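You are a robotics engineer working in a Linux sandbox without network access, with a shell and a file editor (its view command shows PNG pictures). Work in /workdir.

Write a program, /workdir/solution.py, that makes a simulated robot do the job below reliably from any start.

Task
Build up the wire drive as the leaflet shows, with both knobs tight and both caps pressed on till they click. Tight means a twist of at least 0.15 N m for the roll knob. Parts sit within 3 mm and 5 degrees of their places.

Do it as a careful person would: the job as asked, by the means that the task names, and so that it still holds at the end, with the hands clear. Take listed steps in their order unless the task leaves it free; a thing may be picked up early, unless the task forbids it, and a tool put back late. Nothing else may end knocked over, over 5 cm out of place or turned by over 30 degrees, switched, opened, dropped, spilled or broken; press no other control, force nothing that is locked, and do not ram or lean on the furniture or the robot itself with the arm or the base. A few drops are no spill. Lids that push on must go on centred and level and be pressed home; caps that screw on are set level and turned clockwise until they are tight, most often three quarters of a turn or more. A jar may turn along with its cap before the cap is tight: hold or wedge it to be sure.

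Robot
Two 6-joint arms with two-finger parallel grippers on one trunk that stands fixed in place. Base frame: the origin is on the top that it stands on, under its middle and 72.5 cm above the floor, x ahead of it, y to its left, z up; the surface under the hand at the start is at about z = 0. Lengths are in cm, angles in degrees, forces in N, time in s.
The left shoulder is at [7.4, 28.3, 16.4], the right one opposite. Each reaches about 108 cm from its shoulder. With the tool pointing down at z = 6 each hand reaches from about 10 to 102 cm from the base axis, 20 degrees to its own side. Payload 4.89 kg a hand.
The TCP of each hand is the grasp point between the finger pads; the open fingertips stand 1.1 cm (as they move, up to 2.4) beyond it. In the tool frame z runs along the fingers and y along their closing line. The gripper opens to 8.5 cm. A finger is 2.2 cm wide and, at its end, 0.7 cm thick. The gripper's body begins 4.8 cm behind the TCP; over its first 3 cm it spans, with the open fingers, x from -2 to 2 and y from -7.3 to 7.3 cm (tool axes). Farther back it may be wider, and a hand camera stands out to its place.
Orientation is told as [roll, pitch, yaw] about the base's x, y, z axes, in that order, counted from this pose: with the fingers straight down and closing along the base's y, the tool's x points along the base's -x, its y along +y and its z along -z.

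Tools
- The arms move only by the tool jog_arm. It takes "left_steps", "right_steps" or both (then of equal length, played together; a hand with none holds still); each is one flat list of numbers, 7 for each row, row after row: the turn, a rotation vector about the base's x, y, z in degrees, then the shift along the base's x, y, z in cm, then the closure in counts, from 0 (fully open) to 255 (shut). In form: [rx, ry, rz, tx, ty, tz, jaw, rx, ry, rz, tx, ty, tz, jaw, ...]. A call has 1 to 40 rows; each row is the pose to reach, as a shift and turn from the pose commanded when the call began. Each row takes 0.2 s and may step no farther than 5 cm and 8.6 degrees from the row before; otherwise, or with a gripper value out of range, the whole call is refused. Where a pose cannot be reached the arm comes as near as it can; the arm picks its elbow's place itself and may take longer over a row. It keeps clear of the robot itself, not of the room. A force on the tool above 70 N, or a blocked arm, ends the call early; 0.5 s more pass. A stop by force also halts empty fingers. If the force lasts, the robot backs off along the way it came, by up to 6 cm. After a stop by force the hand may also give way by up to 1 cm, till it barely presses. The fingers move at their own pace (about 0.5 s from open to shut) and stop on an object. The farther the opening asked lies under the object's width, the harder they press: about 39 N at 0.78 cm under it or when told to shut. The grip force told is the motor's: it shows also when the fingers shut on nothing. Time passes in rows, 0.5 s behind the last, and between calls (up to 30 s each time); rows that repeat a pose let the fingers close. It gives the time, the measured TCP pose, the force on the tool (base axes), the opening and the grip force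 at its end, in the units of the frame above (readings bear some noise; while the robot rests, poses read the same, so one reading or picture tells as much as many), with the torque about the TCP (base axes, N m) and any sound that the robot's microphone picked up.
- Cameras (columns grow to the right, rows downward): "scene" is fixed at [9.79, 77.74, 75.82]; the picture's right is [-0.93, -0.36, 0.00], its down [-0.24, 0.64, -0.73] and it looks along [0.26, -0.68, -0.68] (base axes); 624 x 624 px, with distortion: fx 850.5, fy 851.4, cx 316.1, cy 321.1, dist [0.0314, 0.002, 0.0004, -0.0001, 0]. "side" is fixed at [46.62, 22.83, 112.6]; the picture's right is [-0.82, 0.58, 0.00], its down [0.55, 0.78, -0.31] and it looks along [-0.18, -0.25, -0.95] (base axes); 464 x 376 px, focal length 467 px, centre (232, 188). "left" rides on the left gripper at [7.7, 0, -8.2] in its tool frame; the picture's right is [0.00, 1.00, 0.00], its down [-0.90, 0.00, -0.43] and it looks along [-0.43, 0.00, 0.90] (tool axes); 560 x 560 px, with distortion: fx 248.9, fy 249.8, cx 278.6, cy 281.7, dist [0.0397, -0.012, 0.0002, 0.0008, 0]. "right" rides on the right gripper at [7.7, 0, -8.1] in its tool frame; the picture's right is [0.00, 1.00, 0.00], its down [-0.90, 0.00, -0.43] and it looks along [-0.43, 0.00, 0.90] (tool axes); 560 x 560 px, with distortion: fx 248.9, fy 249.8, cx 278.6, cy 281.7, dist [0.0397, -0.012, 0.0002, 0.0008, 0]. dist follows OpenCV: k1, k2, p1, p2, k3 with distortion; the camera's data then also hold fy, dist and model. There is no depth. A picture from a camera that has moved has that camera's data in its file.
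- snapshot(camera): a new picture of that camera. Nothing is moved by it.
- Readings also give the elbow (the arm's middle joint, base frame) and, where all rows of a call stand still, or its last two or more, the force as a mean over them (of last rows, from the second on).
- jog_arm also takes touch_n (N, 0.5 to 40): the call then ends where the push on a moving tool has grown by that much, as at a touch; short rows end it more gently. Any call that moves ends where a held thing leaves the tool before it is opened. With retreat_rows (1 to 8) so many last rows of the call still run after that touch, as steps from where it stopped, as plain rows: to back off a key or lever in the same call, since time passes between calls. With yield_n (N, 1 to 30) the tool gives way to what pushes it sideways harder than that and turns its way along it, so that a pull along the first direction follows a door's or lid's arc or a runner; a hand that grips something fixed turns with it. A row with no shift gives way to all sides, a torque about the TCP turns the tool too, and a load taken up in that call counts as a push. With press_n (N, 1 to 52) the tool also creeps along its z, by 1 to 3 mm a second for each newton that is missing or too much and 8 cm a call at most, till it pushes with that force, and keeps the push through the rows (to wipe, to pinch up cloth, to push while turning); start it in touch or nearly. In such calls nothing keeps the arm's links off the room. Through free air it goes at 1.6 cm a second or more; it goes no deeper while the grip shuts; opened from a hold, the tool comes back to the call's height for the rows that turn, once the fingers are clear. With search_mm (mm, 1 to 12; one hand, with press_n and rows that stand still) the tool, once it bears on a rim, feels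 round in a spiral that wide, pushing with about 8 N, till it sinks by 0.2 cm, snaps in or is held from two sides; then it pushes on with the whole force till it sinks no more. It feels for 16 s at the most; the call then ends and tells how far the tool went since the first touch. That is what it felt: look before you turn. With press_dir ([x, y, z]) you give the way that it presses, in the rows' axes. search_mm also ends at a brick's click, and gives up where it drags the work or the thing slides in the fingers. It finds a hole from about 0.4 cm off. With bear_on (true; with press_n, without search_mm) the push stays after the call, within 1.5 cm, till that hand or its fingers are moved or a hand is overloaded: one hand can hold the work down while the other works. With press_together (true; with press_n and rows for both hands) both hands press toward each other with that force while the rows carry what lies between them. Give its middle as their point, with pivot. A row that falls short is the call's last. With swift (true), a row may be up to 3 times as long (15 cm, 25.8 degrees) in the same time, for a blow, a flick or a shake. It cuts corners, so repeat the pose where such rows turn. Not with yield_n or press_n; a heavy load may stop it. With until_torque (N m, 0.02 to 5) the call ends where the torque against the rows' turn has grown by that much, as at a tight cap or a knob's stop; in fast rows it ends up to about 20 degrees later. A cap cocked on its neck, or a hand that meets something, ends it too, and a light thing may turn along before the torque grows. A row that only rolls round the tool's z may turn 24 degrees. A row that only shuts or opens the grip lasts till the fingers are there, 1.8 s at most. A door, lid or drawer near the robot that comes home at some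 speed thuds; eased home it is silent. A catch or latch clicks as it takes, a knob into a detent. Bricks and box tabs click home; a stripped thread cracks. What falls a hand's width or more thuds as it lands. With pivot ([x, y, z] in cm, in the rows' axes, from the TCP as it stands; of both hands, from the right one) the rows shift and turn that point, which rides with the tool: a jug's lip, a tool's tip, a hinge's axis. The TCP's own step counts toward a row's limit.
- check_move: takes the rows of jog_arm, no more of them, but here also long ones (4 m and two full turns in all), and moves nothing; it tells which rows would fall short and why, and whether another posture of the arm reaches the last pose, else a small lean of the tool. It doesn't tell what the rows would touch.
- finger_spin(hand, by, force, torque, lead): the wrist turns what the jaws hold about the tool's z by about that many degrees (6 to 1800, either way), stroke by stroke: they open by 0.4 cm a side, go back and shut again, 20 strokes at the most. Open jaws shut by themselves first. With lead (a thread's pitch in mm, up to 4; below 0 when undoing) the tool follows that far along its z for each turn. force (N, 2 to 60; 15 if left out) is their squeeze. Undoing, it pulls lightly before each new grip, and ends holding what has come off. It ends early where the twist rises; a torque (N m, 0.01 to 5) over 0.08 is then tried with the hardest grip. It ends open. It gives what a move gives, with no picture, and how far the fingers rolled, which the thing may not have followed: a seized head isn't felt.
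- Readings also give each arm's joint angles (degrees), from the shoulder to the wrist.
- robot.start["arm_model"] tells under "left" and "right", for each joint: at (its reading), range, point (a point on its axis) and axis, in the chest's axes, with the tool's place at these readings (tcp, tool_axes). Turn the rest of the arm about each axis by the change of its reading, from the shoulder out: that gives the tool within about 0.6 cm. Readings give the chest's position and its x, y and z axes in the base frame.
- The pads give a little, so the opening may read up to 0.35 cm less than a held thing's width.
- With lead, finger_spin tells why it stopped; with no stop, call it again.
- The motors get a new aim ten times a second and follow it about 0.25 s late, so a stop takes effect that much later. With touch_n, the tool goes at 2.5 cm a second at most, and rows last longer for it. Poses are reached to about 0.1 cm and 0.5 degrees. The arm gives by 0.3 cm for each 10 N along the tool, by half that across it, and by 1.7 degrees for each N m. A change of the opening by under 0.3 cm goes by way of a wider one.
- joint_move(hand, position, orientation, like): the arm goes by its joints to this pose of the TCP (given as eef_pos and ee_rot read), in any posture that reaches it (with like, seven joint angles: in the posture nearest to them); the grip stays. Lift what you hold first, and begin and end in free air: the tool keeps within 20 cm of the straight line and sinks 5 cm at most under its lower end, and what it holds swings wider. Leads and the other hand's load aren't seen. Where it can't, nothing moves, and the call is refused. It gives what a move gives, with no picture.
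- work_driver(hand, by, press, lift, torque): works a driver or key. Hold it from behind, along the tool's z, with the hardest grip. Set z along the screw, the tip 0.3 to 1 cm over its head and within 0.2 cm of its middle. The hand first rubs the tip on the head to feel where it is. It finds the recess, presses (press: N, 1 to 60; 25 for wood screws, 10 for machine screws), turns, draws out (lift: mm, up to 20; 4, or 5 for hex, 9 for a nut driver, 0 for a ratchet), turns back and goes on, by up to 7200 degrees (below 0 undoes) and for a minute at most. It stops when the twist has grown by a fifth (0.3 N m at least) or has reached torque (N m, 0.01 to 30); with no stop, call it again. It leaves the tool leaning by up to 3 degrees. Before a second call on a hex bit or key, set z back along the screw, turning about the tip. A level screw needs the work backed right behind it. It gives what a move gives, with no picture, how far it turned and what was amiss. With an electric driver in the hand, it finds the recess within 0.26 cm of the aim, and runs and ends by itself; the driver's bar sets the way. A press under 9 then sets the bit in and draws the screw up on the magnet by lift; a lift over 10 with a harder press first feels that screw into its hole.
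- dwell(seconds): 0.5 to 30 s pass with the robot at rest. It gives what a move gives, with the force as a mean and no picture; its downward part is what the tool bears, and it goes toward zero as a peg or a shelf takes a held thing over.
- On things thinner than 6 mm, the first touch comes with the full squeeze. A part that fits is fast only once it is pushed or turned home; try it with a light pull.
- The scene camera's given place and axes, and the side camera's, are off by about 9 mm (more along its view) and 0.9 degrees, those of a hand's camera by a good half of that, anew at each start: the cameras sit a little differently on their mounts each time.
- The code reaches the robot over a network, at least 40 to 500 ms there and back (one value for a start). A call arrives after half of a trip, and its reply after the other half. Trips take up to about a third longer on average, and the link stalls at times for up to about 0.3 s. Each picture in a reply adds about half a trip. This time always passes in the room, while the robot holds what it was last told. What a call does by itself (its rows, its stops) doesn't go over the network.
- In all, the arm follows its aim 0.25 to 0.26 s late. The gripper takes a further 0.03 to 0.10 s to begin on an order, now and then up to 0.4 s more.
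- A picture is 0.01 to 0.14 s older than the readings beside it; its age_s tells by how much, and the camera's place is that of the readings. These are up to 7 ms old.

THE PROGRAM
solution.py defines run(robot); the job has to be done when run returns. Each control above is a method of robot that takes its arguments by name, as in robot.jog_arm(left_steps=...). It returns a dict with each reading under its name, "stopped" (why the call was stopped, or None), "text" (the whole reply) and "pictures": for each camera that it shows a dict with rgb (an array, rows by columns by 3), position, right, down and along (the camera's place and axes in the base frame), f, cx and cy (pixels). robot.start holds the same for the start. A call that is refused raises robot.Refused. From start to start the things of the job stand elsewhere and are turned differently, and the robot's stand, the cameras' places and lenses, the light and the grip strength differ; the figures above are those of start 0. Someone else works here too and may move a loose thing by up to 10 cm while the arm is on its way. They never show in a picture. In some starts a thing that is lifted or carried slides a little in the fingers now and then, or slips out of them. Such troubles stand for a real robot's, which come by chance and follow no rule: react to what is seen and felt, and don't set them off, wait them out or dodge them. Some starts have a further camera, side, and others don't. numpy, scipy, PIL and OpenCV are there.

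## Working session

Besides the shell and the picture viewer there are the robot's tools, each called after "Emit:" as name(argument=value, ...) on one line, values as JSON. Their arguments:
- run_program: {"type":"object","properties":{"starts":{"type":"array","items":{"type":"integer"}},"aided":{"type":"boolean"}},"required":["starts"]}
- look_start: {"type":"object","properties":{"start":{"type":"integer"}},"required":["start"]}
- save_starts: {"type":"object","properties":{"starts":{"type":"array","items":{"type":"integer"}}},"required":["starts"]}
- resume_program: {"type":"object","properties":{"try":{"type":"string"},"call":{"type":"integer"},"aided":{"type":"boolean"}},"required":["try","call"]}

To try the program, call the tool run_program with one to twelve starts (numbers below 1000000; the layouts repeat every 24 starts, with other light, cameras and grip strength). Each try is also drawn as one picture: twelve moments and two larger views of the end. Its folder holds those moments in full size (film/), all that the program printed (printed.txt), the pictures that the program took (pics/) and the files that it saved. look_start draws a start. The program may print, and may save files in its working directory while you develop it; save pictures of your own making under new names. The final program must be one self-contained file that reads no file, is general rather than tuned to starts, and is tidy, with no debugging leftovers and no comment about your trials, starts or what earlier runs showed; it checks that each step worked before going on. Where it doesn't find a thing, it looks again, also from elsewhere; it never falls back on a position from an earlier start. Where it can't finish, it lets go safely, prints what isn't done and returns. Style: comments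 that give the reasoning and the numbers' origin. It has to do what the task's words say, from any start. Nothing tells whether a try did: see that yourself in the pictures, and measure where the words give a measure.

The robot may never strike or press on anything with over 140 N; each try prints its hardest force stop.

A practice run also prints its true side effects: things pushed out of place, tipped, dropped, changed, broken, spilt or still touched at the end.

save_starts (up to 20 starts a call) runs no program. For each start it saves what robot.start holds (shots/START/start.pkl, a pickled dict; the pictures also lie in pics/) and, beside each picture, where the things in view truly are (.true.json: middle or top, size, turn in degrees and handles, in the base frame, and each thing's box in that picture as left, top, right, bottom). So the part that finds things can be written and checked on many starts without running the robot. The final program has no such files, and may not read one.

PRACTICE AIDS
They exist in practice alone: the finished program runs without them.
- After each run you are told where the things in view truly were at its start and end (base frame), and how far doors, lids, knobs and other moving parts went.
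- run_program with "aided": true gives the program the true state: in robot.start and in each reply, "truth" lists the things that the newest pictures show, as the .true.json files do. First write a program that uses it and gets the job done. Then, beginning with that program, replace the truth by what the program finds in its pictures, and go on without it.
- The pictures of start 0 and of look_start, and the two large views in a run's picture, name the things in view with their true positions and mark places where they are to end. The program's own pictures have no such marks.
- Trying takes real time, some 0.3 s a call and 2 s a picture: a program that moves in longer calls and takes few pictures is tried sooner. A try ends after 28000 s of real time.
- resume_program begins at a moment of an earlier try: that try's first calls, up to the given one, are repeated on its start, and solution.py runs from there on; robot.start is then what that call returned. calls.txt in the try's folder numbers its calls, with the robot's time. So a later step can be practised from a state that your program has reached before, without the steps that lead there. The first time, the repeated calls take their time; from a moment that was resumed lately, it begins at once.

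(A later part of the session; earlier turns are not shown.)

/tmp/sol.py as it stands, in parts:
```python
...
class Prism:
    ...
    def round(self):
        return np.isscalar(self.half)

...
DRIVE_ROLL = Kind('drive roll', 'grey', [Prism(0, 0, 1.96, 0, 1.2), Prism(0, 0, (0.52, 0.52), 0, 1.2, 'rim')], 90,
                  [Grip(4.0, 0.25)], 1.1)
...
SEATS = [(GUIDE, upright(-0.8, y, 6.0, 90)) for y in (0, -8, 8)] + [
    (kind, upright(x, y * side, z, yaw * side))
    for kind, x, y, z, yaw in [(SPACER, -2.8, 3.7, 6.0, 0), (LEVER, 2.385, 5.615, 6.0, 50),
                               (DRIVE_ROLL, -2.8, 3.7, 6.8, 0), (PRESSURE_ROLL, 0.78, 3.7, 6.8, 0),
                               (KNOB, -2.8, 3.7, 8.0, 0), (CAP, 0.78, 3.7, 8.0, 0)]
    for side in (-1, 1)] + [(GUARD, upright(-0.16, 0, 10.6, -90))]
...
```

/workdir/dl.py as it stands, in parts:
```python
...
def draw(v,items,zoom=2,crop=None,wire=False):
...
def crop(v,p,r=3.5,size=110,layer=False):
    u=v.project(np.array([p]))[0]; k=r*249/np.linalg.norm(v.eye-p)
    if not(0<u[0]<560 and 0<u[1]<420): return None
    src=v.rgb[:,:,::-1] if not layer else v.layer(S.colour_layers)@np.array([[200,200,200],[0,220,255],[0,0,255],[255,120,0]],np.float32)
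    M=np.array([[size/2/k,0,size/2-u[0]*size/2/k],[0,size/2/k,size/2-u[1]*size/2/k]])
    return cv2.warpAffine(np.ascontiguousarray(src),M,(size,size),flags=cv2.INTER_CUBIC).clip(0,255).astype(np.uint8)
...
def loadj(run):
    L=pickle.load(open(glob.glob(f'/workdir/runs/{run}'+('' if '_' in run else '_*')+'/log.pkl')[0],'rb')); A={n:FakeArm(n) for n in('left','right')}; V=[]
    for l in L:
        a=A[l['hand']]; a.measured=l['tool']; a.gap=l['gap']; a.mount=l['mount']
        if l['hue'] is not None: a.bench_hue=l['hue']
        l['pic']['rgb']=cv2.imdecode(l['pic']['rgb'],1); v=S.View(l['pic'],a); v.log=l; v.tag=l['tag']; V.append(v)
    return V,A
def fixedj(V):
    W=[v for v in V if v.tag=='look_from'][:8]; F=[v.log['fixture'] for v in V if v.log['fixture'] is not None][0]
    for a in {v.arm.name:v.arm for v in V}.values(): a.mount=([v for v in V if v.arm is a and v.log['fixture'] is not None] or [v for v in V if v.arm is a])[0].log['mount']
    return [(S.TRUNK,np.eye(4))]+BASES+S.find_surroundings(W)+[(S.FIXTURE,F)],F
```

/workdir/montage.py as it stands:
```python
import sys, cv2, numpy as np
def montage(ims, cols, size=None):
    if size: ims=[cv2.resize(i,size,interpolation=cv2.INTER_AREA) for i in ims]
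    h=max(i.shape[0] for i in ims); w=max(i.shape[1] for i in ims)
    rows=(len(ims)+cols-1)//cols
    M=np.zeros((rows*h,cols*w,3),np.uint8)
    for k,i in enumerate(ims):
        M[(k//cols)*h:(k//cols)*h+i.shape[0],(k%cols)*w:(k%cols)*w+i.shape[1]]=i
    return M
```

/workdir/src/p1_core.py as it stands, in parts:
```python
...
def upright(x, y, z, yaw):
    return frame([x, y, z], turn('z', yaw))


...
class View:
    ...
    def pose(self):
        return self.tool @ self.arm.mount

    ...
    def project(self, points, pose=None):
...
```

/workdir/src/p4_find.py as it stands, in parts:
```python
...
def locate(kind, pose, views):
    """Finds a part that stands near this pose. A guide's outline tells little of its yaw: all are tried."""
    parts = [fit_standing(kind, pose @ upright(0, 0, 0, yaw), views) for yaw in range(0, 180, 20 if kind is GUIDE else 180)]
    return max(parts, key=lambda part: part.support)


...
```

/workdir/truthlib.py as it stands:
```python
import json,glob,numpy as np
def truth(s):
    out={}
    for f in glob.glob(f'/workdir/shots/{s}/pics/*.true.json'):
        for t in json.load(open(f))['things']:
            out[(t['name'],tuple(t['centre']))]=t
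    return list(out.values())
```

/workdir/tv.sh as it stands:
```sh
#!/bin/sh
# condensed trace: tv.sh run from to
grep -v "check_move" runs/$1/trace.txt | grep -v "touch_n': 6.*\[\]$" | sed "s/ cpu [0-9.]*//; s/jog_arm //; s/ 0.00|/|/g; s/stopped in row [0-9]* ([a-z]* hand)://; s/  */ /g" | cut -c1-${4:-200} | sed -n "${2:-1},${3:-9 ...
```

Emit:
run_program(starts=[48,49,50,51,52,53,54,55,56,57,58,59], aided=true)

```text
start 48: the program ran to its end; ended at 902 s after 369 calls; force stops 0; side effects: none; picture: runs/018_start48/film.png
truly, at the start (base frame, cm): wire guide middle [35.4, 25.8, 1.2], turned -77.0 degrees; wire guide middle [17.5, 22.4, 1.2], turned -33.0 degrees; wire guide middle [37.9, 21.1, 1.2], turned 71.0 degrees; roll spacer middle [26.6, 21.8, 0.4], turned -59.0 degrees; drive roll middle [32.4, 17.4, 0.6], turned 1.0 degrees; pressure arm middle [11.0, 11.8, 1.5], turned -116.0 degrees; pressure roll middle [40.0, 15.6, 0.6], turned 32.0 degrees; roll spacer middle [15.2, 0.9, 0.4], turned 17.0 degrees; drive roll middle [21.9, -25.9, 0.6], turned -174.0 degrees; pressure arm middle [33.7, -25.6, 1.5], turned 175.0 degrees; pressure roll middle [27.9, -34.3, 0.6], turned 45.0 degrees; drive guard middle [52.1, -25.8, 1.4], turned 12.0 degrees; roll knob middle [18.5, 10.9, 0.8], turned 13.0 degrees; axle cap middle [3.4, 12.6, 0.7], turned -160.0 degrees; roll knob middle [14.5, -14.7, 0.8], turned 111.0 degrees; axle cap middle [46.5, -3.9, 0.7], turned 105.0 degrees
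truly, at the end (base frame, cm): wire guide middle [30.0, -8.0, 7.2], turned -90.0 degrees; wire guide middle [30.0, 8.0, 7.2], turned -90.0 degrees; wire guide middle [30.0, 0.0, 7.2], turned 90.0 degrees; roll spacer middle [27.9, 3.7, 6.4], turned -100.0 degrees; drive roll middle [28.0, -3.7, 7.4], turned -91.0 degrees; pressure arm middle [33.2, -5.6, 7.5], turned -50.0 degrees; pressure roll middle [31.6, -3.7, 7.4], turned 0.0 degrees; roll spacer middle [28.0, -3.8, 6.4], turned -7.0 degrees; drive roll middle [28.0, 3.7, 7.4], turned -179.0 degrees; pressure arm middle [33.2, 5.7, 7.5], turned 50.0 degrees; pressure roll middle [31.6, 3.7, 7.4], turned 84.0 degrees; drive guard middle [30.6, 0.1, 12.0], turned -90.0 degrees; roll knob middle [28.0, -3.7, 8.8], turned -17.0 degrees; axle cap middle [31.6, -3.7, 8.7], turned -132.0 degrees; roll knob middle [28.0, 3.7, 8.8], turned 90.0 degrees; axle cap middle [31.6, 3.7, 8.7], turned 126.0 degrees
The wire drive is built up.
seated 16 t 902.0 calls 369

start 49: the program ran to its end; ended at 1085 s after 442 calls; force stops 0; side effects: none; picture: runs/018_start49/film.png
truly, at the start (base frame, cm): wire guide middle [32.8, 30.1, 1.2], turned 101.0 degrees; wire guide middle [18.0, 6.4, 1.2], turned 127.0 degrees; wire guide middle [12.6, -0.8, 1.2], turned -176.0 degrees; roll spacer middle [6.2, -5.7, 0.4], turned -8.0 degrees; drive roll middle [24.0, -21.2, 0.6], turned -127.0 degrees; pressure arm middle [30.4, 22.1, 1.5], turned -88.0 degrees; pressure roll middle [8.5, 13.8, 0.6], turned 160.0 degrees; roll spacer middle [24.9, -28.2, 0.4], turned -70.0 degrees; drive roll middle [42.3, -3.6, 0.6], turned 6.0 degrees; pressure arm middle [32.1, -25.0, 1.5], turned -110.0 degrees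; pressure roll middle [11.0, -14.8, 0.6], turned -1.0 degrees; drive guard middle [55.9, -26.1, 1.4], turned 96.0 degrees; roll knob middle [44.8, -10.7, 0.8], turned -55.0 degrees; axle cap middle [8.8, 3.7, 0.7], turned -172.0 degrees; roll knob middle [12.7, -4.7, 0.8], turned -121.0 degrees; wire drive leaflet middle [55.5, 21.5, 13.3], turned -93.0 degrees
truly, at the end (base frame, cm): wire guide middle [30.0, 0.0, 7.2], turned 91.0 degrees; wire guide middle [30.0, -8.0, 7.2], turned 90.0 degrees; wire guide middle [30.0, 8.0, 7.2], turned -90.0 degrees; roll spacer middle [28.0, -3.7, 6.4], turned -37.0 degrees; drive roll middle [28.0, -3.7, 7.4], turned -90.0 degrees; pressure arm middle [33.2, -5.6, 7.5], turned -50.0 degrees; pressure roll middle [31.6, 3.7, 7.4], turned 160.0 degrees; roll spacer middle [28.0, 3.8, 6.4], turned 3.0 degrees; drive roll middle [28.0, 3.7, 7.4], turned 0.0 degrees; pressure arm middle [33.2, 5.6, 7.5], turned 50.0 degrees; pressure roll middle [31.6, -3.7, 7.4], turned -34.0 degrees; drive guard middle [30.7, 0.0, 12.0], turned -90.0 degrees; roll knob middle [28.0, 3.7, 8.8], turned -52.0 degrees; axle cap middle [31.6, -3.7, 8.7], turned 174.0 degrees; roll knob middle [28.0, -3.7, 8.8], turned -161.0 degrees
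Trouble: the left arm did not get through: stopped in row 14 (left hand): the held thing left the tool; the commanded pose is now the measured one.
The wire drive is built up.
seated 16 t 1085.0 calls 442

start 50: the program ran to its end; ended at 938 s after 405 calls; force stops 0; side effects: none; picture: runs/018_start50/film.png
truly, at the start (base frame, cm): wire guide middle [16.1, -25.2, 1.2], turned -51.0 degrees; wire guide middle [46.1, -1.5, 1.2], turned 109.0 degrees; wire guide middle [34.1, -30.7, 1.2], turned -82.0 degrees; roll spacer middle [6.8, 16.8, 0.4], turned 115.0 degrees; drive roll middle [12.8, 2.2, 0.6], turned -146.0 degrees; pressure arm middle [25.3, 13.7, 1.5], turned -173.0 degrees; pressure roll middle [40.9, 25.9, 0.6], turned -114.0 degrees; roll spacer middle [27.0, 22.7, 0.4], turned -160.0 degrees; drive roll middle [14.2, -11.0, 0.6], turned 86.0 degrees; pressure arm middle [27.4, -27.4, 1.5], turned -113.0 degrees; pressure roll middle [22.0, -17.2, 0.6], turned -165.0 degrees; drive guard middle [53.8, -23.1, 1.4], turned -175.0 degrees; roll knob middle [35.9, 11.5, 0.8], turned -51.0 degrees; axle cap middle [18.5, 19.6, 0.7], turned -29.0 degrees; roll knob middle [61.0, -33.7, 0.8], turned 123.0 degrees; axle cap middle [21.9, -10.8, 0.7], turned 85.0 degrees
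truly, at the end (base frame, cm): wire guide middle [35.0, -13.0, 7.2], turned -90.0 degrees; wire guide middle [35.0, 3.0, 7.2], turned 90.0 degrees; wire guide middle [35.0, -5.0, 7.2], turned -90.0 degrees; roll spacer middle [33.0, -1.3, 6.4], turned 85.0 degrees; drive roll middle [33.0, -1.3, 7.4], turned -180.0 degrees; pressure arm middle [38.2, -10.5, 7.5], turned -51.0 degrees; pressure roll middle [36.6, -8.6, 7.4], turned -145.0 degrees; roll spacer middle [33.0, -8.7, 6.4], turned 152.0 degrees; drive roll middle [33.0, -8.7, 7.4], turned 89.0 degrees; pressure arm middle [38.1, 0.6, 7.5], turned 50.0 degrees; pressure roll middle [36.5, -1.4, 7.4], turned -166.0 degrees; drive guard middle [35.6, -4.9, 12.0], turned -90.0 degrees; roll knob middle [33.0, -8.7, 8.8], turned -99.0 degrees; axle cap middle [36.5, -1.3, 8.7], turned -9.0 degrees; roll knob middle [33.0, -1.3, 8.8], turned 146.0 degrees; axle cap middle [36.6, -8.6, 8.7], turned 69.0 degrees
The wire drive is built up.
seated 16 t 937.5 calls 405

start 51: the program ran to its end; ended at 1082 s after 556 calls; force stops 0; side effects: none; picture: runs/018_start51/film.png
truly, at the start (base frame, cm): wire guide middle [18.4, 6.6, 1.2], turned 150.0 degrees; wire guide middle [39.5, -1.4, 1.2], turned 161.0 degrees; wire guide middle [30.7, -34.6, 1.2], turned 56.0 degrees; roll spacer middle [22.1, -1.6, 0.4], turned 19.0 degrees; drive roll middle [34.5, 12.1, 0.6], turned 150.0 degrees; pressure arm middle [18.2, -10.5, 1.5], turned 165.0 degrees; pressure roll middle [44.2, 7.0, 0.6], turned -175.0 degrees; roll spacer middle [29.4, -41.0, 0.4], turned -110.0 degrees; drive roll middle [20.9, -31.2, 0.6], turned -23.0 degrees; pressure arm middle [13.5, -20.6, 1.5], turned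 -18.0 degrees; pressure roll middle [55.6, -19.9, 0.6], turned -32.0 degrees; drive guard middle [55.9, -35.8, 1.4], turned 170.0 degrees; roll knob middle [29.6, 21.2, 0.8], turned 37.0 degrees; axle cap middle [30.7, -0.9, 0.7], turned 97.0 degrees; roll knob middle [35.5, -53.0, 0.8], turned -109.0 degrees; axle cap middle [23.5, -20.0, 0.7], turned 23.0 degrees
truly, at the end (base frame, cm): wire guide middle [35.0, -23.0, 7.2], turned 90.0 degrees; wire guide middle [35.0, -7.0, 7.2], turned 90.0 degrees; wire guide middle [35.0, -15.0, 7.2], turned 90.0 degrees; roll spacer middle [33.0, -18.8, 6.4], turned 14.0 degrees; drive roll middle [33.0, -18.7, 7.4], turned 176.0 degrees; pressure arm middle [38.2, -20.6, 7.5], turned -51.0 degrees; pressure roll middle [36.6, -18.7, 7.4], turned -171.0 degrees; roll spacer middle [32.9, -11.3, 6.4], turned -34.0 degrees; drive roll middle [32.9, -11.3, 7.4], turned -2.0 degrees; pressure arm middle [38.2, -9.4, 7.5], turned 51.0 degrees; pressure roll middle [36.6, -11.3, 7.4], turned -62.0 degrees; drive guard middle [35.6, -15.0, 12.0], turned -90.0 degrees; roll knob middle [33.0, -18.7, 8.8], turned -17.0 degrees; axle cap middle [36.6, -11.3, 8.7], turned 128.0 degrees; roll knob middle [33.0, -11.3, 8.8], turned -57.0 degrees; axle cap middle [36.6, -18.7, 8.7], turned 10.0 degrees
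Trouble: the right arm did not get through: stopped in row 28 (right hand): the held thing left the tool; the commanded pose is now the measured one.
Trouble: the fingers did not get down round the axle cap: stopped in row 9 (left hand): the force on the tool changed by as much as was asked; the commanded pose now lies on the row's line, as far along as the tool got.
Trouble: the fingers did not get down round the axle cap: stopped in row 9 (left hand): the force on the tool changed by as much as was asked; the commanded pose now lies on the row's line, as far along as the tool got.
The wire drive is built up.
seated 16 t 1082.3 calls 556

start 52: the program ran to its end; ended at 1047 s after 501 calls; force stops 0; side effects: none; picture: runs/018_start52/film.png
truly, at the start (base frame, cm): wire guide middle [9.1, 12.6, 1.2], turned 112.0 degrees; wire guide middle [44.8, 9.8, 1.2], turned 25.0 degrees; wire guide middle [13.3, -13.9, 1.2], turned -58.0 degrees; roll spacer middle [29.0, 8.8, 0.4], turned -105.0 degrees; drive roll middle [36.9, 22.1, 0.6], turned -102.0 degrees; pressure arm middle [35.0, 34.3, 1.5], turned -14.0 degrees; pressure roll middle [36.7, 14.9, 0.6], turned 104.0 degrees; roll spacer middle [29.4, -31.3, 0.4], turned -14.0 degrees; drive roll middle [48.0, -16.1, 0.6], turned -142.0 degrees; pressure arm middle [17.9, -24.8, 1.5], turned 113.0 degrees; pressure roll middle [12.5, -0.9, 0.6], turned 150.0 degrees; drive guard middle [52.8, -29.2, 1.4], turned 3.0 degrees; roll knob middle [48.5, 5.7, 0.8], turned 61.0 degrees; axle cap middle [21.6, 8.1, 0.7], turned -70.0 degrees; roll knob middle [50.6, -5.1, 0.8], turned 164.0 degrees; axle cap middle [25.4, 1.0, 0.7], turned 55.0 degrees
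truly, at the end (base frame, cm): wire guide middle [35.0, -5.0, 7.2], turned 90.0 degrees; wire guide middle [35.0, 3.0, 7.2], turned 90.0 degrees; wire guide middle [35.0, -13.0, 7.2], turned -90.0 degrees; roll spacer middle [33.0, -1.2, 6.4], turned -150.0 degrees; drive roll middle [33.0, -8.7, 7.4], turned -90.0 degrees; pressure arm middle [38.2, -10.7, 7.5], turned -50.0 degrees; pressure roll middle [36.6, -1.3, 7.4], turned 104.0 degrees; roll spacer middle [33.0, -8.7, 6.4], turned 45.0 degrees; drive roll middle [33.0, -1.3, 7.4], turned -91.0 degrees; pressure arm middle [38.2, 0.6, 7.5], turned 51.0 degrees; pressure roll middle [36.6, -8.8, 7.4], turned 170.0 degrees; drive guard middle [35.6, -4.9, 12.0], turned -90.0 degrees; roll knob middle [33.0, -8.7, 8.8], turned 24.0 degrees; axle cap middle [36.6, -1.3, 8.7], turned -60.0 degrees; roll knob middle [33.0, -1.3, 8.8], turned 159.0 degrees; axle cap middle [36.6, -8.7, 8.7], turned 51.0 degrees
Trouble: the left arm did not get through: stopped in row 4 (left hand): the held thing left the tool; the commanded pose is now the measured one.
Trouble: the right arm did not get through: stopped in row 3 (right hand): the held thing left the tool; the commanded pose is now the measured one.
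The wire drive is built up.
seated 16 t 1046.5 calls 501

start 53: the program ran to its end; ended at 931 s after 385 calls; force stops 0; side effects: none; picture: runs/018_start53/film.png
truly, at the start (base frame, cm): wire guide middle [51.4, -14.8, 1.2], turned 28.0 degrees; wire guide middle [39.3, 10.6, 1.2], turned -8.0 degrees; wire guide middle [39.7, -31.6, 1.2], turned 99.0 degrees; roll spacer middle [21.0, 19.6, 0.4], turned 30.0 degrees; drive roll middle [41.0, 23.4, 0.6], turned -75.0 degrees; pressure arm middle [20.1, -1.7, 1.5], turned -45.0 degrees; pressure roll middle [46.3, 8.4, 0.6], turned -17.0 degrees; roll spacer middle [18.5, -26.2, 0.4], turned 83.0 degrees; drive roll middle [10.1, -6.9, 0.6], turned 134.0 degrees; pressure arm middle [29.6, -21.5, 1.5], turned 65.0 degrees; pressure roll middle [28.8, -32.9, 0.6], turned -5.0 degrees; drive guard middle [53.3, -33.3, 1.4], turned 110.0 degrees; roll knob middle [34.3, 11.4, 0.8], turned 85.0 degrees; axle cap middle [28.1, 15.2, 0.7], turned -73.0 degrees; roll knob middle [18.0, -32.4, 0.8], turned 161.0 degrees; axle cap middle [38.7, -19.5, 0.7], turned 55.0 degrees
truly, at the end (base frame, cm): wire guide middle [35.0, -5.0, 7.2], turned 90.0 degrees; wire guide middle [35.0, 3.0, 7.2], turned -90.0 degrees; wire guide middle [35.0, -13.0, 7.2], turned 89.0 degrees; roll spacer middle [32.9, -8.7, 6.4], turned -1.0 degrees; drive roll middle [33.0, -8.7, 7.4], turned -90.0 degrees; pressure arm middle [38.2, -10.6, 7.5], turned -50.0 degrees; pressure roll middle [36.6, -8.7, 7.4], turned -33.0 degrees; roll spacer middle [32.9, -1.3, 6.4], turned 129.0 degrees; drive roll middle [33.0, -1.3, 7.4], turned 179.0 degrees; pressure arm middle [38.1, 0.6, 7.5], turned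 51.0 degrees; pressure roll middle [36.5, -1.4, 7.4], turned 28.0 degrees; drive guard middle [35.6, -5.0, 12.0], turned -90.0 degrees; roll knob middle [33.0, -8.7, 8.8], turned 44.0 degrees; axle cap middle [36.6, -8.7, 8.7], turned -89.0 degrees; roll knob middle [33.0, -1.3, 8.8], turned -176.0 degrees; axle cap middle [36.6, -1.4, 8.7], turned 125.0 degrees
The wire drive is built up.
seated 16 t 931.3 calls 385

start 54: the program ran to its end; ended at 958 s after 368 calls; force stops 0; side effects: none; picture: runs/018_start54/film.png
truly, at the start (base frame, cm): wire guide middle [39.5, -30.1, 1.2], turned 98.0 degrees; wire guide middle [29.2, 22.2, 1.2], turned -151.0 degrees; wire guide middle [36.8, 2.3, 1.2], turned 148.0 degrees; roll spacer middle [17.9, -6.4, 0.4], turned -76.0 degrees; drive roll middle [28.5, 11.8, 0.6], turned -17.0 degrees; pressure arm middle [11.3, 13.2, 1.5], turned -102.0 degrees; pressure roll middle [38.3, 7.5, 0.6], turned 40.0 degrees; roll spacer middle [23.3, -6.5, 0.4], turned -83.0 degrees; drive roll middle [8.1, -5.5, 0.6], turned -75.0 degrees; pressure arm middle [38.9, -45.4, 1.5], turned -85.0 degrees; pressure roll middle [32.4, -29.0, 0.6], turned -62.0 degrees; drive guard middle [59.3, -35.2, 1.4], turned 137.0 degrees; roll knob middle [24.7, 22.0, 0.8], turned 91.0 degrees; axle cap middle [27.8, 4.5, 0.7], turned 17.0 degrees; roll knob middle [47.6, 3.5, 0.8], turned -107.0 degrees; axle cap middle [55.8, -14.1, 0.7], turned 141.0 degrees
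truly, at the end (base frame, cm): wire guide middle [35.0, -9.9, 7.2], turned 90.0 degrees; wire guide middle [35.0, -18.0, 7.2], turned 90.0 degrees; wire guide middle [35.0, -2.0, 7.2], turned 90.0 degrees; roll spacer middle [33.0, -13.7, 6.4], turned -76.0 degrees; drive roll middle [33.0, -13.7, 7.4], turned -1.0 degrees; pressure arm middle [38.1, -4.4, 7.5], turned 49.0 degrees; pressure roll middle [36.5, -6.3, 7.4], turned 98.0 degrees; roll spacer middle [33.0, -6.3, 6.4], turned -36.0 degrees; drive roll middle [33.0, -6.3, 7.4], turned -179.0 degrees; pressure arm middle [38.2, -15.6, 7.5], turned -50.0 degrees; pressure roll middle [36.6, -13.7, 7.4], turned -37.0 degrees; drive guard middle [35.6, -9.9, 12.0], turned -90.0 degrees; roll knob middle [33.0, -13.7, 8.8], turned 38.0 degrees; axle cap middle [36.6, -13.7, 8.7], turned 29.0 degrees; roll knob middle [33.0, -6.3, 8.8], turned -146.0 degrees; axle cap middle [36.5, -6.3, 8.7], turned -156.0 degrees
Trouble: the pressure roll has slid in the fingers.
The wire drive is built up.
seated 16 t 957.5 calls 368

start 55: the program ran to its end; ended at 898 s after 391 calls; force stops 0; side effects: none; picture: runs/018_start55/film.png
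truly, at the start (base frame, cm): wire guide middle [11.5, -22.9, 1.2], turned -98.0 degrees; wire guide middle [27.3, -24.4, 1.2], turned 108.0 degrees; wire guide middle [32.5, 21.1, 1.2], turned -86.0 degrees; roll spacer middle [37.1, 31.3, 0.4], turned -43.0 degrees; drive roll middle [19.6, 30.1, 0.6], turned 19.0 degrees; pressure arm middle [28.3, 27.5, 1.5], turned -171.0 degrees; pressure roll middle [42.4, 38.6, 0.6], turned 16.0 degrees; roll spacer middle [24.2, 17.4, 0.4], turned 61.0 degrees; drive roll middle [15.6, 12.6, 0.6], turned 21.0 degrees; pressure arm middle [30.3, -14.5, 1.5], turned -74.0 degrees; pressure roll middle [20.2, 2.1, 0.6], turned -35.0 degrees; drive guard middle [51.7, -9.3, 1.4], turned 81.0 degrees; roll knob middle [32.2, 36.5, 0.8], turned 50.0 degrees; axle cap middle [8.7, 17.1, 0.7], turned -87.0 degrees; roll knob middle [16.9, -12.8, 0.8], turned -5.0 degrees; axle cap middle [20.3, -32.6, 0.7], turned -125.0 degrees
truly, at the end (base frame, cm): wire guide middle [35.0, 13.0, 7.2], turned -90.0 degrees; wire guide middle [35.0, 5.0, 7.2], turned 89.0 degrees; wire guide middle [35.0, -3.0, 7.2], turned -90.0 degrees; roll spacer middle [33.0, 8.7, 6.4], turned -87.0 degrees; drive roll middle [33.0, 8.7, 7.4], turned 0.0 degrees; pressure arm middle [38.2, 10.6, 7.5], turned 51.0 degrees; pressure roll middle [36.5, 1.2, 7.4], turned -29.0 degrees; roll spacer middle [33.0, 1.2, 6.4], turned 33.0 degrees; drive roll middle [33.0, 1.3, 7.4], turned 90.0 degrees; pressure arm middle [38.2, -0.7, 7.5], turned -50.0 degrees; pressure roll middle [36.6, 8.7, 7.4], turned 1.0 degrees; drive guard middle [35.7, 5.0, 12.0], turned -90.0 degrees; roll knob middle [33.0, 1.3, 8.8], turned -31.0 degrees; axle cap middle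 [36.6, 1.3, 8.7], turned -71.0 degrees; roll knob middle [33.0, 8.7, 8.8], turned -28.0 degrees; wire drive leaflet middle [58.5, 33.4, 13.3], turned -95.0 degrees
The wire drive is built up.
seated 16 t 898.2 calls 391

start 56: the program ran to its end; ended at 1253 s after 665 calls; force stops 0; side effects: none; picture: runs/018_start56/film.png
truly, at the start (base frame, cm): wire guide middle [2.8, 16.4, 1.2], turned -97.0 degrees; wire guide middle [13.8, 6.4, 1.2], turned -177.0 degrees; wire guide middle [29.9, -10.9, 1.2], turned 30.0 degrees; roll spacer middle [32.8, 41.8, 0.4], turned 118.0 degrees; drive roll middle [31.5, 20.9, 0.6], turned -26.0 degrees; pressure arm middle [8.5, 23.6, 1.5], turned 56.0 degrees; pressure roll middle [40.2, 38.9, 0.6], turned 134.0 degrees; roll spacer middle [47.2, 0.4, 0.4], turned -15.0 degrees; drive roll middle [21.3, -7.9, 0.6], turned -172.0 degrees; pressure arm middle [36.5, -29.9, 1.5], turned 77.0 degrees; pressure roll middle [15.4, 13.0, 0.6], turned -96.0 degrees; drive guard middle [59.3, -15.4, 1.4], turned 162.0 degrees; roll knob middle [23.1, 24.8, 0.8], turned 144.0 degrees; axle cap middle [30.6, 31.9, 0.7], turned 68.0 degrees; roll knob middle [39.8, -14.5, 0.8], turned -17.0 degrees; axle cap middle [39.0, -10.2, 0.7], turned 27.0 degrees
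truly, at the end (base frame, cm): wire guide middle [35.0, 5.0, 7.2], turned -90.0 degrees; wire guide middle [35.0, -3.0, 7.2], turned -90.0 degrees; wire guide middle [35.0, 13.0, 7.2], turned 90.0 degrees; roll spacer middle [33.0, 1.2, 6.4], turned 44.0 degrees; drive roll middle [33.0, 1.3, 7.4], turned -90.0 degrees; pressure arm middle [38.2, 10.7, 7.5], turned 51.0 degrees; pressure roll middle [36.6, 1.3, 7.4], turned 90.0 degrees; drive roll middle [33.0, 8.7, 7.4], turned -178.0 degrees; pressure arm middle [38.2, -0.6, 7.5], turned -51.0 degrees; pressure roll middle [36.6, 8.7, 7.4], turned -24.0 degrees; drive guard middle [35.6, 5.0, 12.0], turned -90.0 degrees; roll knob middle [33.0, 8.7, 8.8], turned 120.0 degrees; axle cap middle [36.6, 8.7, 8.7], turned 23.0 degrees; roll knob middle [33.0, 1.3, 8.8], turned -23.0 degrees; axle cap middle [36.6, 1.3, 8.7], turned -19.0 degrees
Trouble: a axle cap is not to be seen.
Trouble: a axle cap is not to be seen.
Trouble: a axle cap is not to be seen.
Trouble: the roll spacer has slid in the fingers.
Trouble: the pressure arm has slid in the fingers.
Trouble: the pressure arm does not go home.
Trouble: the pressure arm does not go home.
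Trouble: the pressure roll has slid in the fingers.
The wire drive is built up.
seated 16 t 1253.3 calls 665

start 57: the program ran to its end; ended at 869 s after 375 calls; force stops 0; side effects: none; picture: runs/018_start57/film.png
truly, at the start (base frame, cm): wire guide middle [42.7, 9.1, 1.2], turned -3.0 degrees; wire guide middle [38.0, 22.3, 1.2], turned -63.0 degrees; roll spacer middle [21.2, 24.0, 0.4], turned 50.0 degrees; drive roll middle [24.8, 29.6, 0.6], turned 4.0 degrees; pressure arm middle [13.5, 12.6, 1.5], turned 94.0 degrees; pressure roll middle [32.6, 15.2, 0.6], turned 138.0 degrees; roll spacer middle [24.9, -15.9, 0.4], turned -121.0 degrees; drive roll middle [10.7, 1.7, 0.6], turned 52.0 degrees; pressure arm middle [4.8, -21.7, 1.5], turned 170.0 degrees; pressure roll middle [17.9, -15.7, 0.6], turned 60.0 degrees; drive guard middle [54.7, -26.6, 1.4], turned 126.0 degrees; roll knob middle [44.0, -7.6, 0.8], turned 37.0 degrees; axle cap middle [17.3, -6.5, 0.7], turned -101.0 degrees; roll knob middle [57.1, -3.6, 0.8], turned 63.0 degrees; axle cap middle [36.0, -22.8, 0.7], turned 151.0 degrees; wire drive leaflet middle [56.6, 24.5, 13.3], turned -93.0 degrees
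truly, at the end (base frame, cm): wire guide middle [30.0, 8.0, 7.2], turned -90.0 degrees; wire guide middle [30.0, -8.0, 7.2], turned -89.0 degrees; wire guide middle [30.0, 0.0, 7.2], turned 90.0 degrees; drive roll middle [28.0, 3.7, 7.4], turned -1.0 degrees; pressure arm middle [33.2, -5.6, 7.5], turned -51.0 degrees; pressure roll middle [31.6, 3.8, 7.4], turned 69.0 degrees; drive roll middle [28.0, -3.7, 7.4], turned 90.0 degrees; pressure arm middle [33.2, 5.6, 7.5], turned 49.0 degrees; pressure roll middle [31.6, -3.7, 7.4], turned 60.0 degrees; drive guard middle [30.7, 0.0, 12.0], turned -90.0 degrees; roll knob middle [28.0, -3.7, 8.8], turned 33.0 degrees; axle cap middle [31.6, 3.7, 8.7], turned -176.0 degrees
The wire drive is built up.
seated 16 t 869.1 calls 375

start 58: the program ran to its end; ended at 821 s after 465 calls; force stops 0; side effects: none; picture: runs/018_start58/film.png
truly, at the start (base frame, cm): wire guide middle [33.7, 21.3, 1.2], turned -96.0 degrees; wire guide middle [23.4, -29.9, 1.2], turned -82.0 degrees; wire guide middle [42.8, -16.8, 1.2], turned 160.0 degrees; roll spacer middle [17.9, -0.4, 0.4], turned 41.0 degrees; drive roll middle [7.4, 17.6, 0.6], turned -19.0 degrees; pressure arm middle [24.8, 10.4, 1.5], turned -145.0 degrees; pressure roll middle [14.5, 7.2, 0.6], turned -179.0 degrees; roll spacer middle [23.2, -38.5, 0.4], turned 154.0 degrees; drive roll middle [15.8, -36.7, 0.6], turned 11.0 degrees; pressure arm middle [7.0, -14.3, 1.5], turned -66.0 degrees; pressure roll middle [51.0, -16.9, 0.6], turned 130.0 degrees; drive guard middle [51.5, -33.1, 1.4], turned -19.0 degrees; roll knob middle [14.1, -18.1, 0.8], turned 157.0 degrees; axle cap middle [14.5, -5.6, 0.7], turned -167.0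 degrees; roll knob middle [36.8, -38.8, 0.8], turned 162.0 degrees; axle cap middle [30.9, -24.4, 0.7], turned 51.0 degrees
truly, at the end (base frame, cm): wire guide middle [30.0, -10.0, 7.2], turned -90.0 degrees; wire guide middle [30.0, -2.0, 7.2], turned -90.0 degrees; wire guide middle [30.0, -18.0, 7.2], turned 90.0 degrees; roll spacer middle [28.0, -13.8, 6.4], turned 11.0 degrees; drive roll middle [28.0, -13.7, 7.4], turned 1.0 degrees; pressure arm middle [33.1, -15.6, 7.5], turned -50.0 degrees; pressure roll middle [14.5, 7.2, 0.6], turned -179.0 degrees; roll spacer middle [28.0, -6.3, 6.4], turned -106.0 degrees; drive roll middle [28.0, -6.3, 7.4], turned 0.0 degrees; pressure arm middle [33.2, -4.4, 7.5], turned 50.0 degrees; pressure roll middle [51.0, -16.9, 0.6], turned 130.0 degrees; drive guard middle [51.5, -33.1, 1.4], turned -19.0 degrees; roll knob middle [14.1, -18.1, 0.8], turned 157.0 degrees; axle cap middle [14.5, -5.6, 0.7], turned -167.0 degrees; roll knob middle [36.8, -38.8, 0.8], turned 162.0 degrees; axle cap middle [30.9, -24.4, 0.7], turned 51.0 degrees
Trouble: the roll spacer has slid in the fingers.
Trouble: the drive roll is not seen on its seat.
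Trouble: a drive roll is not to be seen.
Trouble: a drive roll is not to be seen.
Trouble: a drive roll is not to be seen.
Not done, still to be put in: drive roll, pressure roll, pressure roll, roll knob, roll knob, axle cap, axle cap, drive guard
seated 8 t 820.8 calls 465

start 59: the program ran to its end; ended at 907 s after 392 calls; force stops 0; side effects: none; picture: runs/018_start59/film.png
truly, at the start (base frame, cm): wire guide middle [27.1, 1.6, 1.2], turned -109.0 degrees; wire guide middle [37.2, -0.4, 1.2], turned -10.0 degrees; wire guide middle [31.2, -42.7, 1.2], turned -47.0 degrees; roll spacer middle [11.6, -19.9, 0.4], turned 10.0 degrees; drive roll middle [40.8, 9.0, 0.6], turned -79.0 degrees; pressure arm middle [33.3, 7.6, 1.5], turned 37.0 degrees; pressure roll middle [23.6, 14.7, 0.6], turned -104.0 degrees; roll spacer middle [48.9, -22.4, 0.4], turned 123.0 degrees; pressure arm middle [17.4, -31.1, 1.5], turned -177.0 degrees; pressure roll middle [42.5, -24.4, 0.6], turned 102.0 degrees; drive guard middle [48.7, -41.5, 1.4], turned 143.0 degrees; roll knob middle [23.0, 20.5, 0.8], turned 146.0 degrees; axle cap middle [42.2, -19.6, 0.7], turned 106.0 degrees; roll knob middle [19.3, -11.8, 0.8], turned -169.0 degrees; axle cap middle [19.7, -20.2, 0.7], turned -169.0 degrees; wire drive leaflet middle [55.7, 4.4, 13.3], turned -91.0 degrees
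truly, at the end (base frame, cm): wire guide middle [30.0, -6.9, 7.2], turned -90.0 degrees; wire guide middle [30.0, -15.0, 7.2], turned 90.0 degrees; roll spacer middle [28.0, -11.2, 6.4], turned 6.0 degrees; drive roll middle [28.0, -18.7, 7.4], turned -89.0 degrees; pressure arm middle [33.2, -20.7, 7.5], turned -49.0 degrees; pressure roll middle [31.5, -18.8, 7.4], turned -117.0 degrees; roll spacer middle [28.0, -18.6, 6.4], turned 140.0 degrees; drive roll middle [28.0, -11.3, 7.4], turned 90.0 degrees; pressure arm middle [33.2, -9.4, 7.5], turned 51.0 degrees; pressure roll middle [31.6, -11.3, 7.4], turned 117.0 degrees; drive guard middle [30.7, -15.0, 12.0], turned -90.0 degrees; roll knob middle [28.0, -11.3, 8.8], turned 92.0 degrees; axle cap middle [31.7, -11.3, 8.7], turned 115.0 degrees; roll knob middle [28.0, -18.7, 8.8], turned 149.0 degrees; axle cap middle [31.5, -18.8, 8.7], turned -170.0 degrees
The wire drive is built up.
seated 16 t 907.2 calls 392
```

```bash
cd /workdir && for r in 49 51 52 54; do echo == $r; ./tv.sh 018_start$r 1 999 170 | grep -B3 -A3 "FAILED" | cut -c1-170; done; grep -h KEYS runs/018*/trace.txt | head -1; grep -h "spin stopped" runs/018_start48/trace.txt
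```

```text
== 49
[252 461] plan_direct left pressure roll (8.55 13.90|134.9 0.0) w3.0 tool(8.55 13.90 2.59|-15.1 0.0) room 4.33 yaw 15
[259 476] pick True (8.47 13.84|134.9 0.0) gap 2.95
[261 480] {} [28.19, 4.02, 16.41] [0.3, -0.5, 0.0] 0.0 ['heard: thud', ' the held thing left the tool; the commanded pose is now the measured one']
[261 480] insert FAILED the left arm did not get through: the held thing left the tool; the commanded pose is now the measured one
[316 567] survey F(30.77 0.01|-0.0 0.0) 6 loose [('roll', 18, 8, 0.76), ('cap', 9, 4, 0.81), ('knob', 13, -5, 0.69), ('cap', 8, -28, 0.79), ('knob', 45, -11, 0.67), ('gua
[318 567] plan_direct left pressure roll (17.81 7.67|89.2 0.0) w3.0 tool(17.81 7.67 2.59|-0.8 0.0) room 3.05 yaw 15
[325 581] pick True (17.75 7.65|89.2 0.0) gap 3.00
== 51
[168 243] plan_fetch right pressure arm (13.58 -20.65|-17.7 0.0) w0.8 tool(11.43 -19.68 3.84|42.3 20.0) room 7.85
[175 254] pick True (13.52 -20.56|-17.2 0.0) gap 0.78
[178 260] {} [48.37, -49.87, 7.36] [0.3, 0.3, 0.9] 0.0 ['heard: thud', ' the held thing left the tool; the commanded pose is now the measured one']
[178 260] set_down FAILED the right arm did not get through: the held thing left the tool; the commanded pose is now the measured one
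[235 328] survey F(35.77 -15.00|0.2 0.0) 11 loose [('knob', 30, 21, 0.7), ('cap', 31, -1, 0.74), ('roll', 35, 12, 0.83), ('roll', 44, 7, 0.72), ('cap', 71, 52, 0.59), ('c
[239 338] plan_direct right pressure arm (49.19 -48.97|161.9 0.0) w1.8 tool(47.86 -48.53 2.59|-18.1 0.0) room 5.46 yaw -130
[246 347] pick True (49.02 -48.94|161.7 0.0) gap 1.83
--
[401 876] insert SEATED 14
[405 881] plan_direct left axle cap (30.71 -0.97|154.7 0.0) w1.8 tool(30.71 -0.97 2.81|-85.3 0.0) room 0.23 yaw -30
[410 890] {'touch_n': 6} [30.71, -0.74, 3.26] [0.5, -1.1, 0.1] 2.43 [' touch']
[410 890] pick FAILED the fingers did not get down round the axle cap: the force on the tool changed by as much as was asked; the commanded pose now lies on the row's lin
[462 954] survey F(35.77 -15.00|0.2 0.0) 2 loose [('cap', 31, -1, 0.67), ('guard', 56, -36, 0.75)]
[464 954] plan_direct left axle cap (30.67 -0.92|154.7 0.0) w1.8 tool(30.67 -0.92 2.81|-100.3 0.0) room 0.25 yaw -150
[469 963] {'touch_n': 6} [30.83, -0.85, 3.26] [-1.0, 2.2, 2.6] 2.43 [' touch']
[469 963] pick FAILED the fingers did not get down round the axle cap: the force on the tool changed by as much as was asked; the commanded pose now lies on the row's lin
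[521 1027] survey F(35.77 -15.00|0.2 0.0) 3 loose [('cap', 71, 52, 0.57), ('cap', 31, -1, 0.69), ('guard', 56, -36, 0.77)]
[523 1027] plan_direct left axle cap (30.67 -0.92|89.4 0.0) w1.8 tool(30.67 -0.92 2.81|-60.6 0.0) room 0.27 yaw -30
[530 1037] pick True (30.71 -0.83|89.4 0.0) gap 1.82
== 52
[208 326] insert SEATED 7
[212 332] plan_direct left drive roll (36.86 22.09|168.6 0.0) w4.0 tool(36.86 22.09 2.49|-11.4 0.0) room 2.13 yaw 0
[219 345] {} [36.79, 22.1, 6.17] [-0.2, -0.1, -0.7] 0.01 [' the held thing left the tool; the commanded pose is now the measured one']
[219 345] pick FAILED the left arm did not get through: the held thing left the tool; the commanded pose is now the measured one
[274 414] survey F(35.77 -5.01|0.0 0.0) 9 loose [('cap', 22, 8, 0.84), ('cap', 25, 1, 0.85), ('roll', 37, 22, 0.81), ('roll', 37, 15, 0.75), ('knob', 48, 6, 0.61), ('knob
[276 414] plan_direct left drive roll (36.77 22.08|168.5 0.0) w4.0 tool(36.77 22.08 2.49|-11.5 0.0) room 2.09 yaw 0
[283 426] pick True (36.73 22.08|168.1 0.0) gap 4.00
--
[294 446] plan_direct right drive roll (48.03 -16.06|128.4 0.0) w4.0 tool(48.03 -16.06 2.49|-51.6 0.0) room 1.94 yaw 0
[301 457] pick True (48.05 -16.02|125.8 0.0) gap 4.00
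[303 458] {} [48.04, -16.1, 9.5] [0.4, 1.0, 0.5] 0.01 [' the held thing left the tool; the commanded pose is now the measured one']
[303 458] insert FAILED the right arm did not get through: the held thing left the tool; the commanded pose is now the measured one
[360 531] survey F(35.77 -5.01|0.0 0.0) 8 loose [('cap', 22, 8, 0.74), ('cap', 25, 1, 0.88), ('roll', 37, 15, 0.75), ('knob', 48, 6, 0.7), ('knob', 51, -5, 0.87), ('roll'
[364 540] plan_direct right drive roll (48.03 -16.17|131.1 0.0) w4.0 tool(48.03 -16.17 2.49|-48.9 0.0) room 2.16 yaw 0
[371 552] pick True (47.99 -16.14|131.7 0.0) gap 4.01
== 54
[255 452] pick True (38.24 7.54|90.8 0.0) gap 2.97
[258 455] look 49 held err(tool) [-0.1 0. 0. ] yaw -0 tilt 0
[258 455] check_hold sup 0.48 diff 0.04 0.6
[258 455] check_hold FAILED the pressure roll has slid in the fingers
[258 455] insert FAILED the pressure roll has slid in the fingers
[260 460] {'touch_n': 15} [36.58, -6.28, 16.71] [-0.4, -0.6, -1.3] 2.97 []
[264 467] {'touch_n': 5} [34.12, 11.98, 2.62] [-0.8, -0.5, 1.6] 2.97 [' touch']
[266 470] set_down (34.14 11.99|150.1 0.0)
[295 558]    spin stopped= None
[296 629]    spin stopped= the twist at the wrist rose to the torque asked for
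[314 729]    spin stopped= None
[315 799]    spin stopped= the twist at the wrist rose to the torque asked for
```

```bash
cd /workdir && for r in 56 58; do echo == $r; ./tv.sh 018_start$r 1 999 150 | grep -B5 -A2 "FAILED" | cut -c1-150; done;  grep -h survey runs/018_start56/trace.txt | head -4 | cut -c1-520
```

```text
== 56
[293 409] set_down (38.08 51.99|-179.9 0.0)
[295 409] plan_direct left roll spacer (38.08 51.99|-179.9 0.0) w2.6 tool(38.08 51.99 2.55|15.1 0.0) room 8.05 yaw -60
[302 420] pick True (38.07 51.94|-179.9 0.0) gap 2.59
[305 426] look 78 held err(tool) [ 0.03 -0.02 0.06] yaw 0 tilt 0
[305 426] check_hold sup 0.53 diff 0.01 1.1
[305 426] check_hold FAILED the roll spacer has slid in the fingers
[305 426] insert FAILED the roll spacer has slid in the fingers
[307 429] {'touch_n': 15} [33.01, 8.73, 15.35] [0.4, -0.2, -0.3] 2.59 []
[311 436] {'touch_n': 5} [17.97, 1.98, 2.48] [0.1, -0.3, 0.3] 2.59 [' touch']
--
[329 460] insert SEATED 5
[333 465] plan_direct right pressure arm (36.76 -28.77|76.7 0.0) w1.8 tool(37.08 -27.41 2.59|76.7 0.0) room 10.73 yaw -50
[340 475] pick True (36.72 -28.74|76.5 0.0) gap 1.78
[343 482] look 83 held err(tool) [1.16 0.05 0.02] yaw 0 tilt 0
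[343 482] check_hold sup 0.38 diff 0.06 0.6
[343 482] check_hold FAILED the pressure arm has slid in the fingers
[343 482] insert FAILED the pressure arm has slid in the fingers
[345 485] {'touch_n': 15} [39.13, -1.79, 15.34] [-0.6, 0.0, 0.0] 1.78 []
[349 492] {'touch_n': 5} [42.03, -29.4, 2.66] [-1.5, 0.4, -0.9] 1.78 [' touch']
--
[369 519] {'press_n': 14} [39.08, -1.73, 9.61] [-1.4, -0.1, 12.2] 1.78 []
[370 520] {'touch_n': 15} [39.03, -1.79, 9.96] [-0.4, 0.1, -0.9] 1.78 []
[372 523] {'touch_n': 10} [39.12, -1.72, 9.64] [0.8, 0.1, 1.3] 1.78 [' touch']
[373 524] {'press_n': 14} [39.13, -1.72, 9.61] [-1.3, 0.6, 14.7] 1.78 []
[374 526] {'touch_n': 15} [39.07, -1.77, 9.91] [-0.3, 0.0, -1.0] 1.78 []
[375 527] insert FAILED the pressure arm does not go home
[377 530] {'touch_n': 15} [39.0, -1.76, 13.44] [-0.9, 0.7, -0.5] 1.78 []
[381 537] {'touch_n': 5} [41.99, -29.48, 2.57] [0.0, -0.2, -0.2] 1.78 [' touch']
--
[401 563] {'press_n': 14} [39.04, -1.68, 9.66] [-1.8, -2.8, 12.0] 1.81 []
[402 564] {'touch_n': 15} [39.02, -1.69, 9.96] [-0.3, -0.2, 0.2] 1.81 []
[404 567] {'touch_n': 10} [39.02, -1.7, 9.68] [-0.6, 0.0, 1.3] 1.81 [' touch']
[405 569] {'press_n': 14} [39.04, -1.7, 9.65] [-0.4, 1.3, 11.7] 1.81 []
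[406 570] {'touch_n': 15} [38.96, -1.76, 9.98] [-0.1, -0.1, -0.2] 1.81 []
[407 571] insert FAILED the pressure arm does not go home
[409 574] {'touch_n': 15} [38.94, -1.74, 13.49] [0.0, 0.0, -1.1] 1.81 []
[413 581] {'touch_n': 5} [42.04, -29.3, 2.58] [-0.4, -0.9, 0.9] 1.81 [' touch']
--
[521 751] insert SEATED 10
[523 751] plan_direct left pressure roll (15.44 12.97|63.5 0.0) w3.0 tool(15.44 12.97 2.59|-11.5 0.0) room 6.38 yaw 15
[530 762] pick True (15.35 12.95|63.5 0.0) gap 2.98
[533 765] look 106 held err(tool) [-0.15 0.03 -0.04] yaw -0 tilt 0
[533 765] check_hold sup 0.50 diff 0.03 0.3
[533 765] check_hold FAILED the pressure roll has slid in the fingers
[533 765] insert FAILED the pressure roll has slid in the fingers
[535 768] {'touch_n': 15} [36.63, 8.67, 16.64] [0.6, -0.3, -0.6] 2.98 []
[539 775] {'touch_n': 5} [37.99, 25.99, 2.56] [-1.0, 0.1, 3.2] 2.98 [' touch']
== 58
[155 280] set_down (37.99 -50.00|90.2 0.0)
[157 280] plan_direct right roll spacer (37.99 -50.00|90.2 0.0) w2.6 tool(37.99 -50.00 2.55|-29.8 0.0) room 6.47 yaw 75
[164 292] pick True (37.95 -49.96|90.2 0.0) gap 2.53
[167 298] look 31 held err(tool) [ 0.01 0.01 -0.04] yaw -0 tilt 0
[167 298] check_hold sup 0.51 diff 0.04 0.4
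[167 298] check_hold FAILED the roll spacer has slid in the fingers
[167 298] insert FAILED the roll spacer has slid in the fingers
[169 303] {'touch_n': 15} [27.99, -6.28, 15.53] [-0.1, 0.0, 0.4] 2.53 []
[173 312] {'touch_n': 5} [43.97, -45.98, 2.52] [-0.7, 1.1, -0.8] 2.53 [' touch']
--
[298 537] pick True (38.01 -49.93|-29.8 0.0) gap 4.00
[301 542] look 47 held err(tool) [-0.04 0.01 0.01] yaw 0 tilt 0
[301 542] check_hold sup 0.58 diff 0.02 0.4
[302 548] {'touch_n': 10} [28.02, -6.33, 9.32] [0.3, 0.0, 0.7] 4.0 [' touch']
[305 552] shows_at sup 0.43 diff 0.05 0.0
[305 552] insert FAILED the drive roll is not seen on its seat
[359 639] survey F(30.77 -9.99|0.0 0.0) 7 loose [('roll', 15, 7, 0.73), ('cap', 15, -6, 0.77), ('knob', 14, -18, 0.72), ('roll', 51, -17, 0.66), ('cap
[411 725] survey F(30.77 -9.99|0.0 0.0) 7 loose [('roll', 15, 7, 0.7), ('cap', 15, -6, 0.81), ('knob', 14, -18, 0.67), ('roll', 51, -17, 0.63), ('cap'
[54 68] survey F(35.76 4.99 0.00|-0.1 0.0) 15 loose [('knob', 23, 25, 0.73), ('roll', 32, 21, 0.74), ('spacer', 33, 42, 0.83), ('roll', 40, 39, 0.8), ('guide', 14, 6, 0.84), ('roll', 15, 13, 0.75), ('guide', 3, 16, 0.88), ('arm', 9, 24, 0.84), ('roll', 21, -8, 0.7), ('guide', 30, -11, 0.82), ('arm', 36, -30, 0.86), ('spacer', 47, 0, 0.81), ('cap', 39, -10, 0.65), ('knob', 40, -15, 0.72), ('guard', 59, -15, 0.77)] cpu 8.7
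[106 139] survey F(35.76 4.99 0.00|-0.1 0.0) 15 loose [('knob', 23, 25, 0.73), ('roll', 32, 21, 0.77), ('spacer', 33, 42, 0.83), ('roll', 40, 39, 0.81), ('guide', 14, 6, 0.79), ('roll', 15, 13, 0.76), ('guide', 3, 16, 0.9), ('arm', 9, 24, 0.76), ('roll', 21, -8, 0.77), ('guide', 30, -11, 0.78), ('arm', 36, -30, 0.88), ('cap', 39, -10, 0.73), ('knob', 40, -15, 0.77), ('spacer', 47, 0, 0.81), ('guard', 59, -15, 0.78)] cpu 4.8
[158 206] survey F(35.76 4.99 0.00|-0.1 0.0) 15 loose [('knob', 23, 25, 0.71), ('roll', 32, 21, 0.74), ('spacer', 33, 42, 0.81), ('roll', 40, 39, 0.77), ('guide', 14, 6, 0.76), ('roll', 15, 13, 0.76), ('guide', 3, 16, 0.83), ('arm', 8, 24, 0.74), ('roll', 21, -8, 0.78), ('guide', 30, -11, 0.74), ('arm', 36, -30, 0.86), ('cap', 39, -10, 0.7), ('knob', 40, -15, 0.78), ('spacer', 47, 0, 0.83), ('guard', 59, -15, 0.78)] cpu 5.8
[210 274] survey F(35.76 4.99 0.00|-0.1 0.0) 16 loose [('knob', 23, 25, 0.63), ('roll', 32, 21, 0.8), ('spacer', 33, 42, 0.83), ('roll', 40, 39, 0.8), ('guide', 14, 6, 0.81), ('roll', 15, 13, 0.74), ('guide', 3, 16, 0.86), ('arm', 8, 24, 0.75), ('roll', 21, -8, 0.73), ('guide', 30, -11, 0.75), ('arm', 37, -29, 0.53), ('cap', 39, -10, 0.67), ('knob', 40, -15, 0.77), ('spacer', 47, 0, 0.79), ('guard', 59, -15, 0.8), ('cap', 31, 32, 0.46)] cpu 5.1
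```

```bash
cd /workdir && cat > t23.py <<'EOF'
from dl import *
V,A=loadj('018_start56'); W=[v for v in V if v.tag=='look_from'][:16]
fx,F=fixedj(V)
ims=[]
p=np.array([30.6,31.9,.7])
for v in W:
    c=crop(v,p,2.2,150)
    if c is not None:
        r=S.locate(S.CAP,S.upright(30.6,31.9,0,0),[v]); print(W.index(v),r.pose[:2,3],round(r.support,2), np.linalg.norm(v.eye-p).round())
        ims+= [c,crop(v,p,2.2,150,True)]
V2,A2=loadj('018_start58'); v=[v for v in V2 if v.log['call']==305][0]; F2=v.log['fixture']
seat=F2@S.SEATS[8][1]; u=v.project(seat[None,:3,3])[0]
big=draw(v,[(S.DRIVE_ROLL.shape,seat)],4,(u[0]-60,u[1]-60,u[0]+60,u[1]+60)); raw=draw(v,[],4,(u[0]-60,u[1]-60,u[0]+60,u[1]+60))
while len(ims)%6: ims.append(0*ims[0])
top=np.vstack([np.hstack(ims[i:i+6]) for i in range(0,len(ims),6)])
b=cv2.resize(np.hstack([raw,big]),(900,450))
cv2.imwrite('v/a.png',np.vstack([top,b]))
EOF
python3 t23.py
```

```text
0 [30.6  32.07] 0.45 41.0
1 [30.5  31.86] 0.48 41.0
2 [30.6 31.9] 0.0 46.0
3 [30.68 31.83] 0.61 44.0
11 [30.65 31.82] 0.85 42.0
15 [30.63 31.85] 0.77 42.0
```

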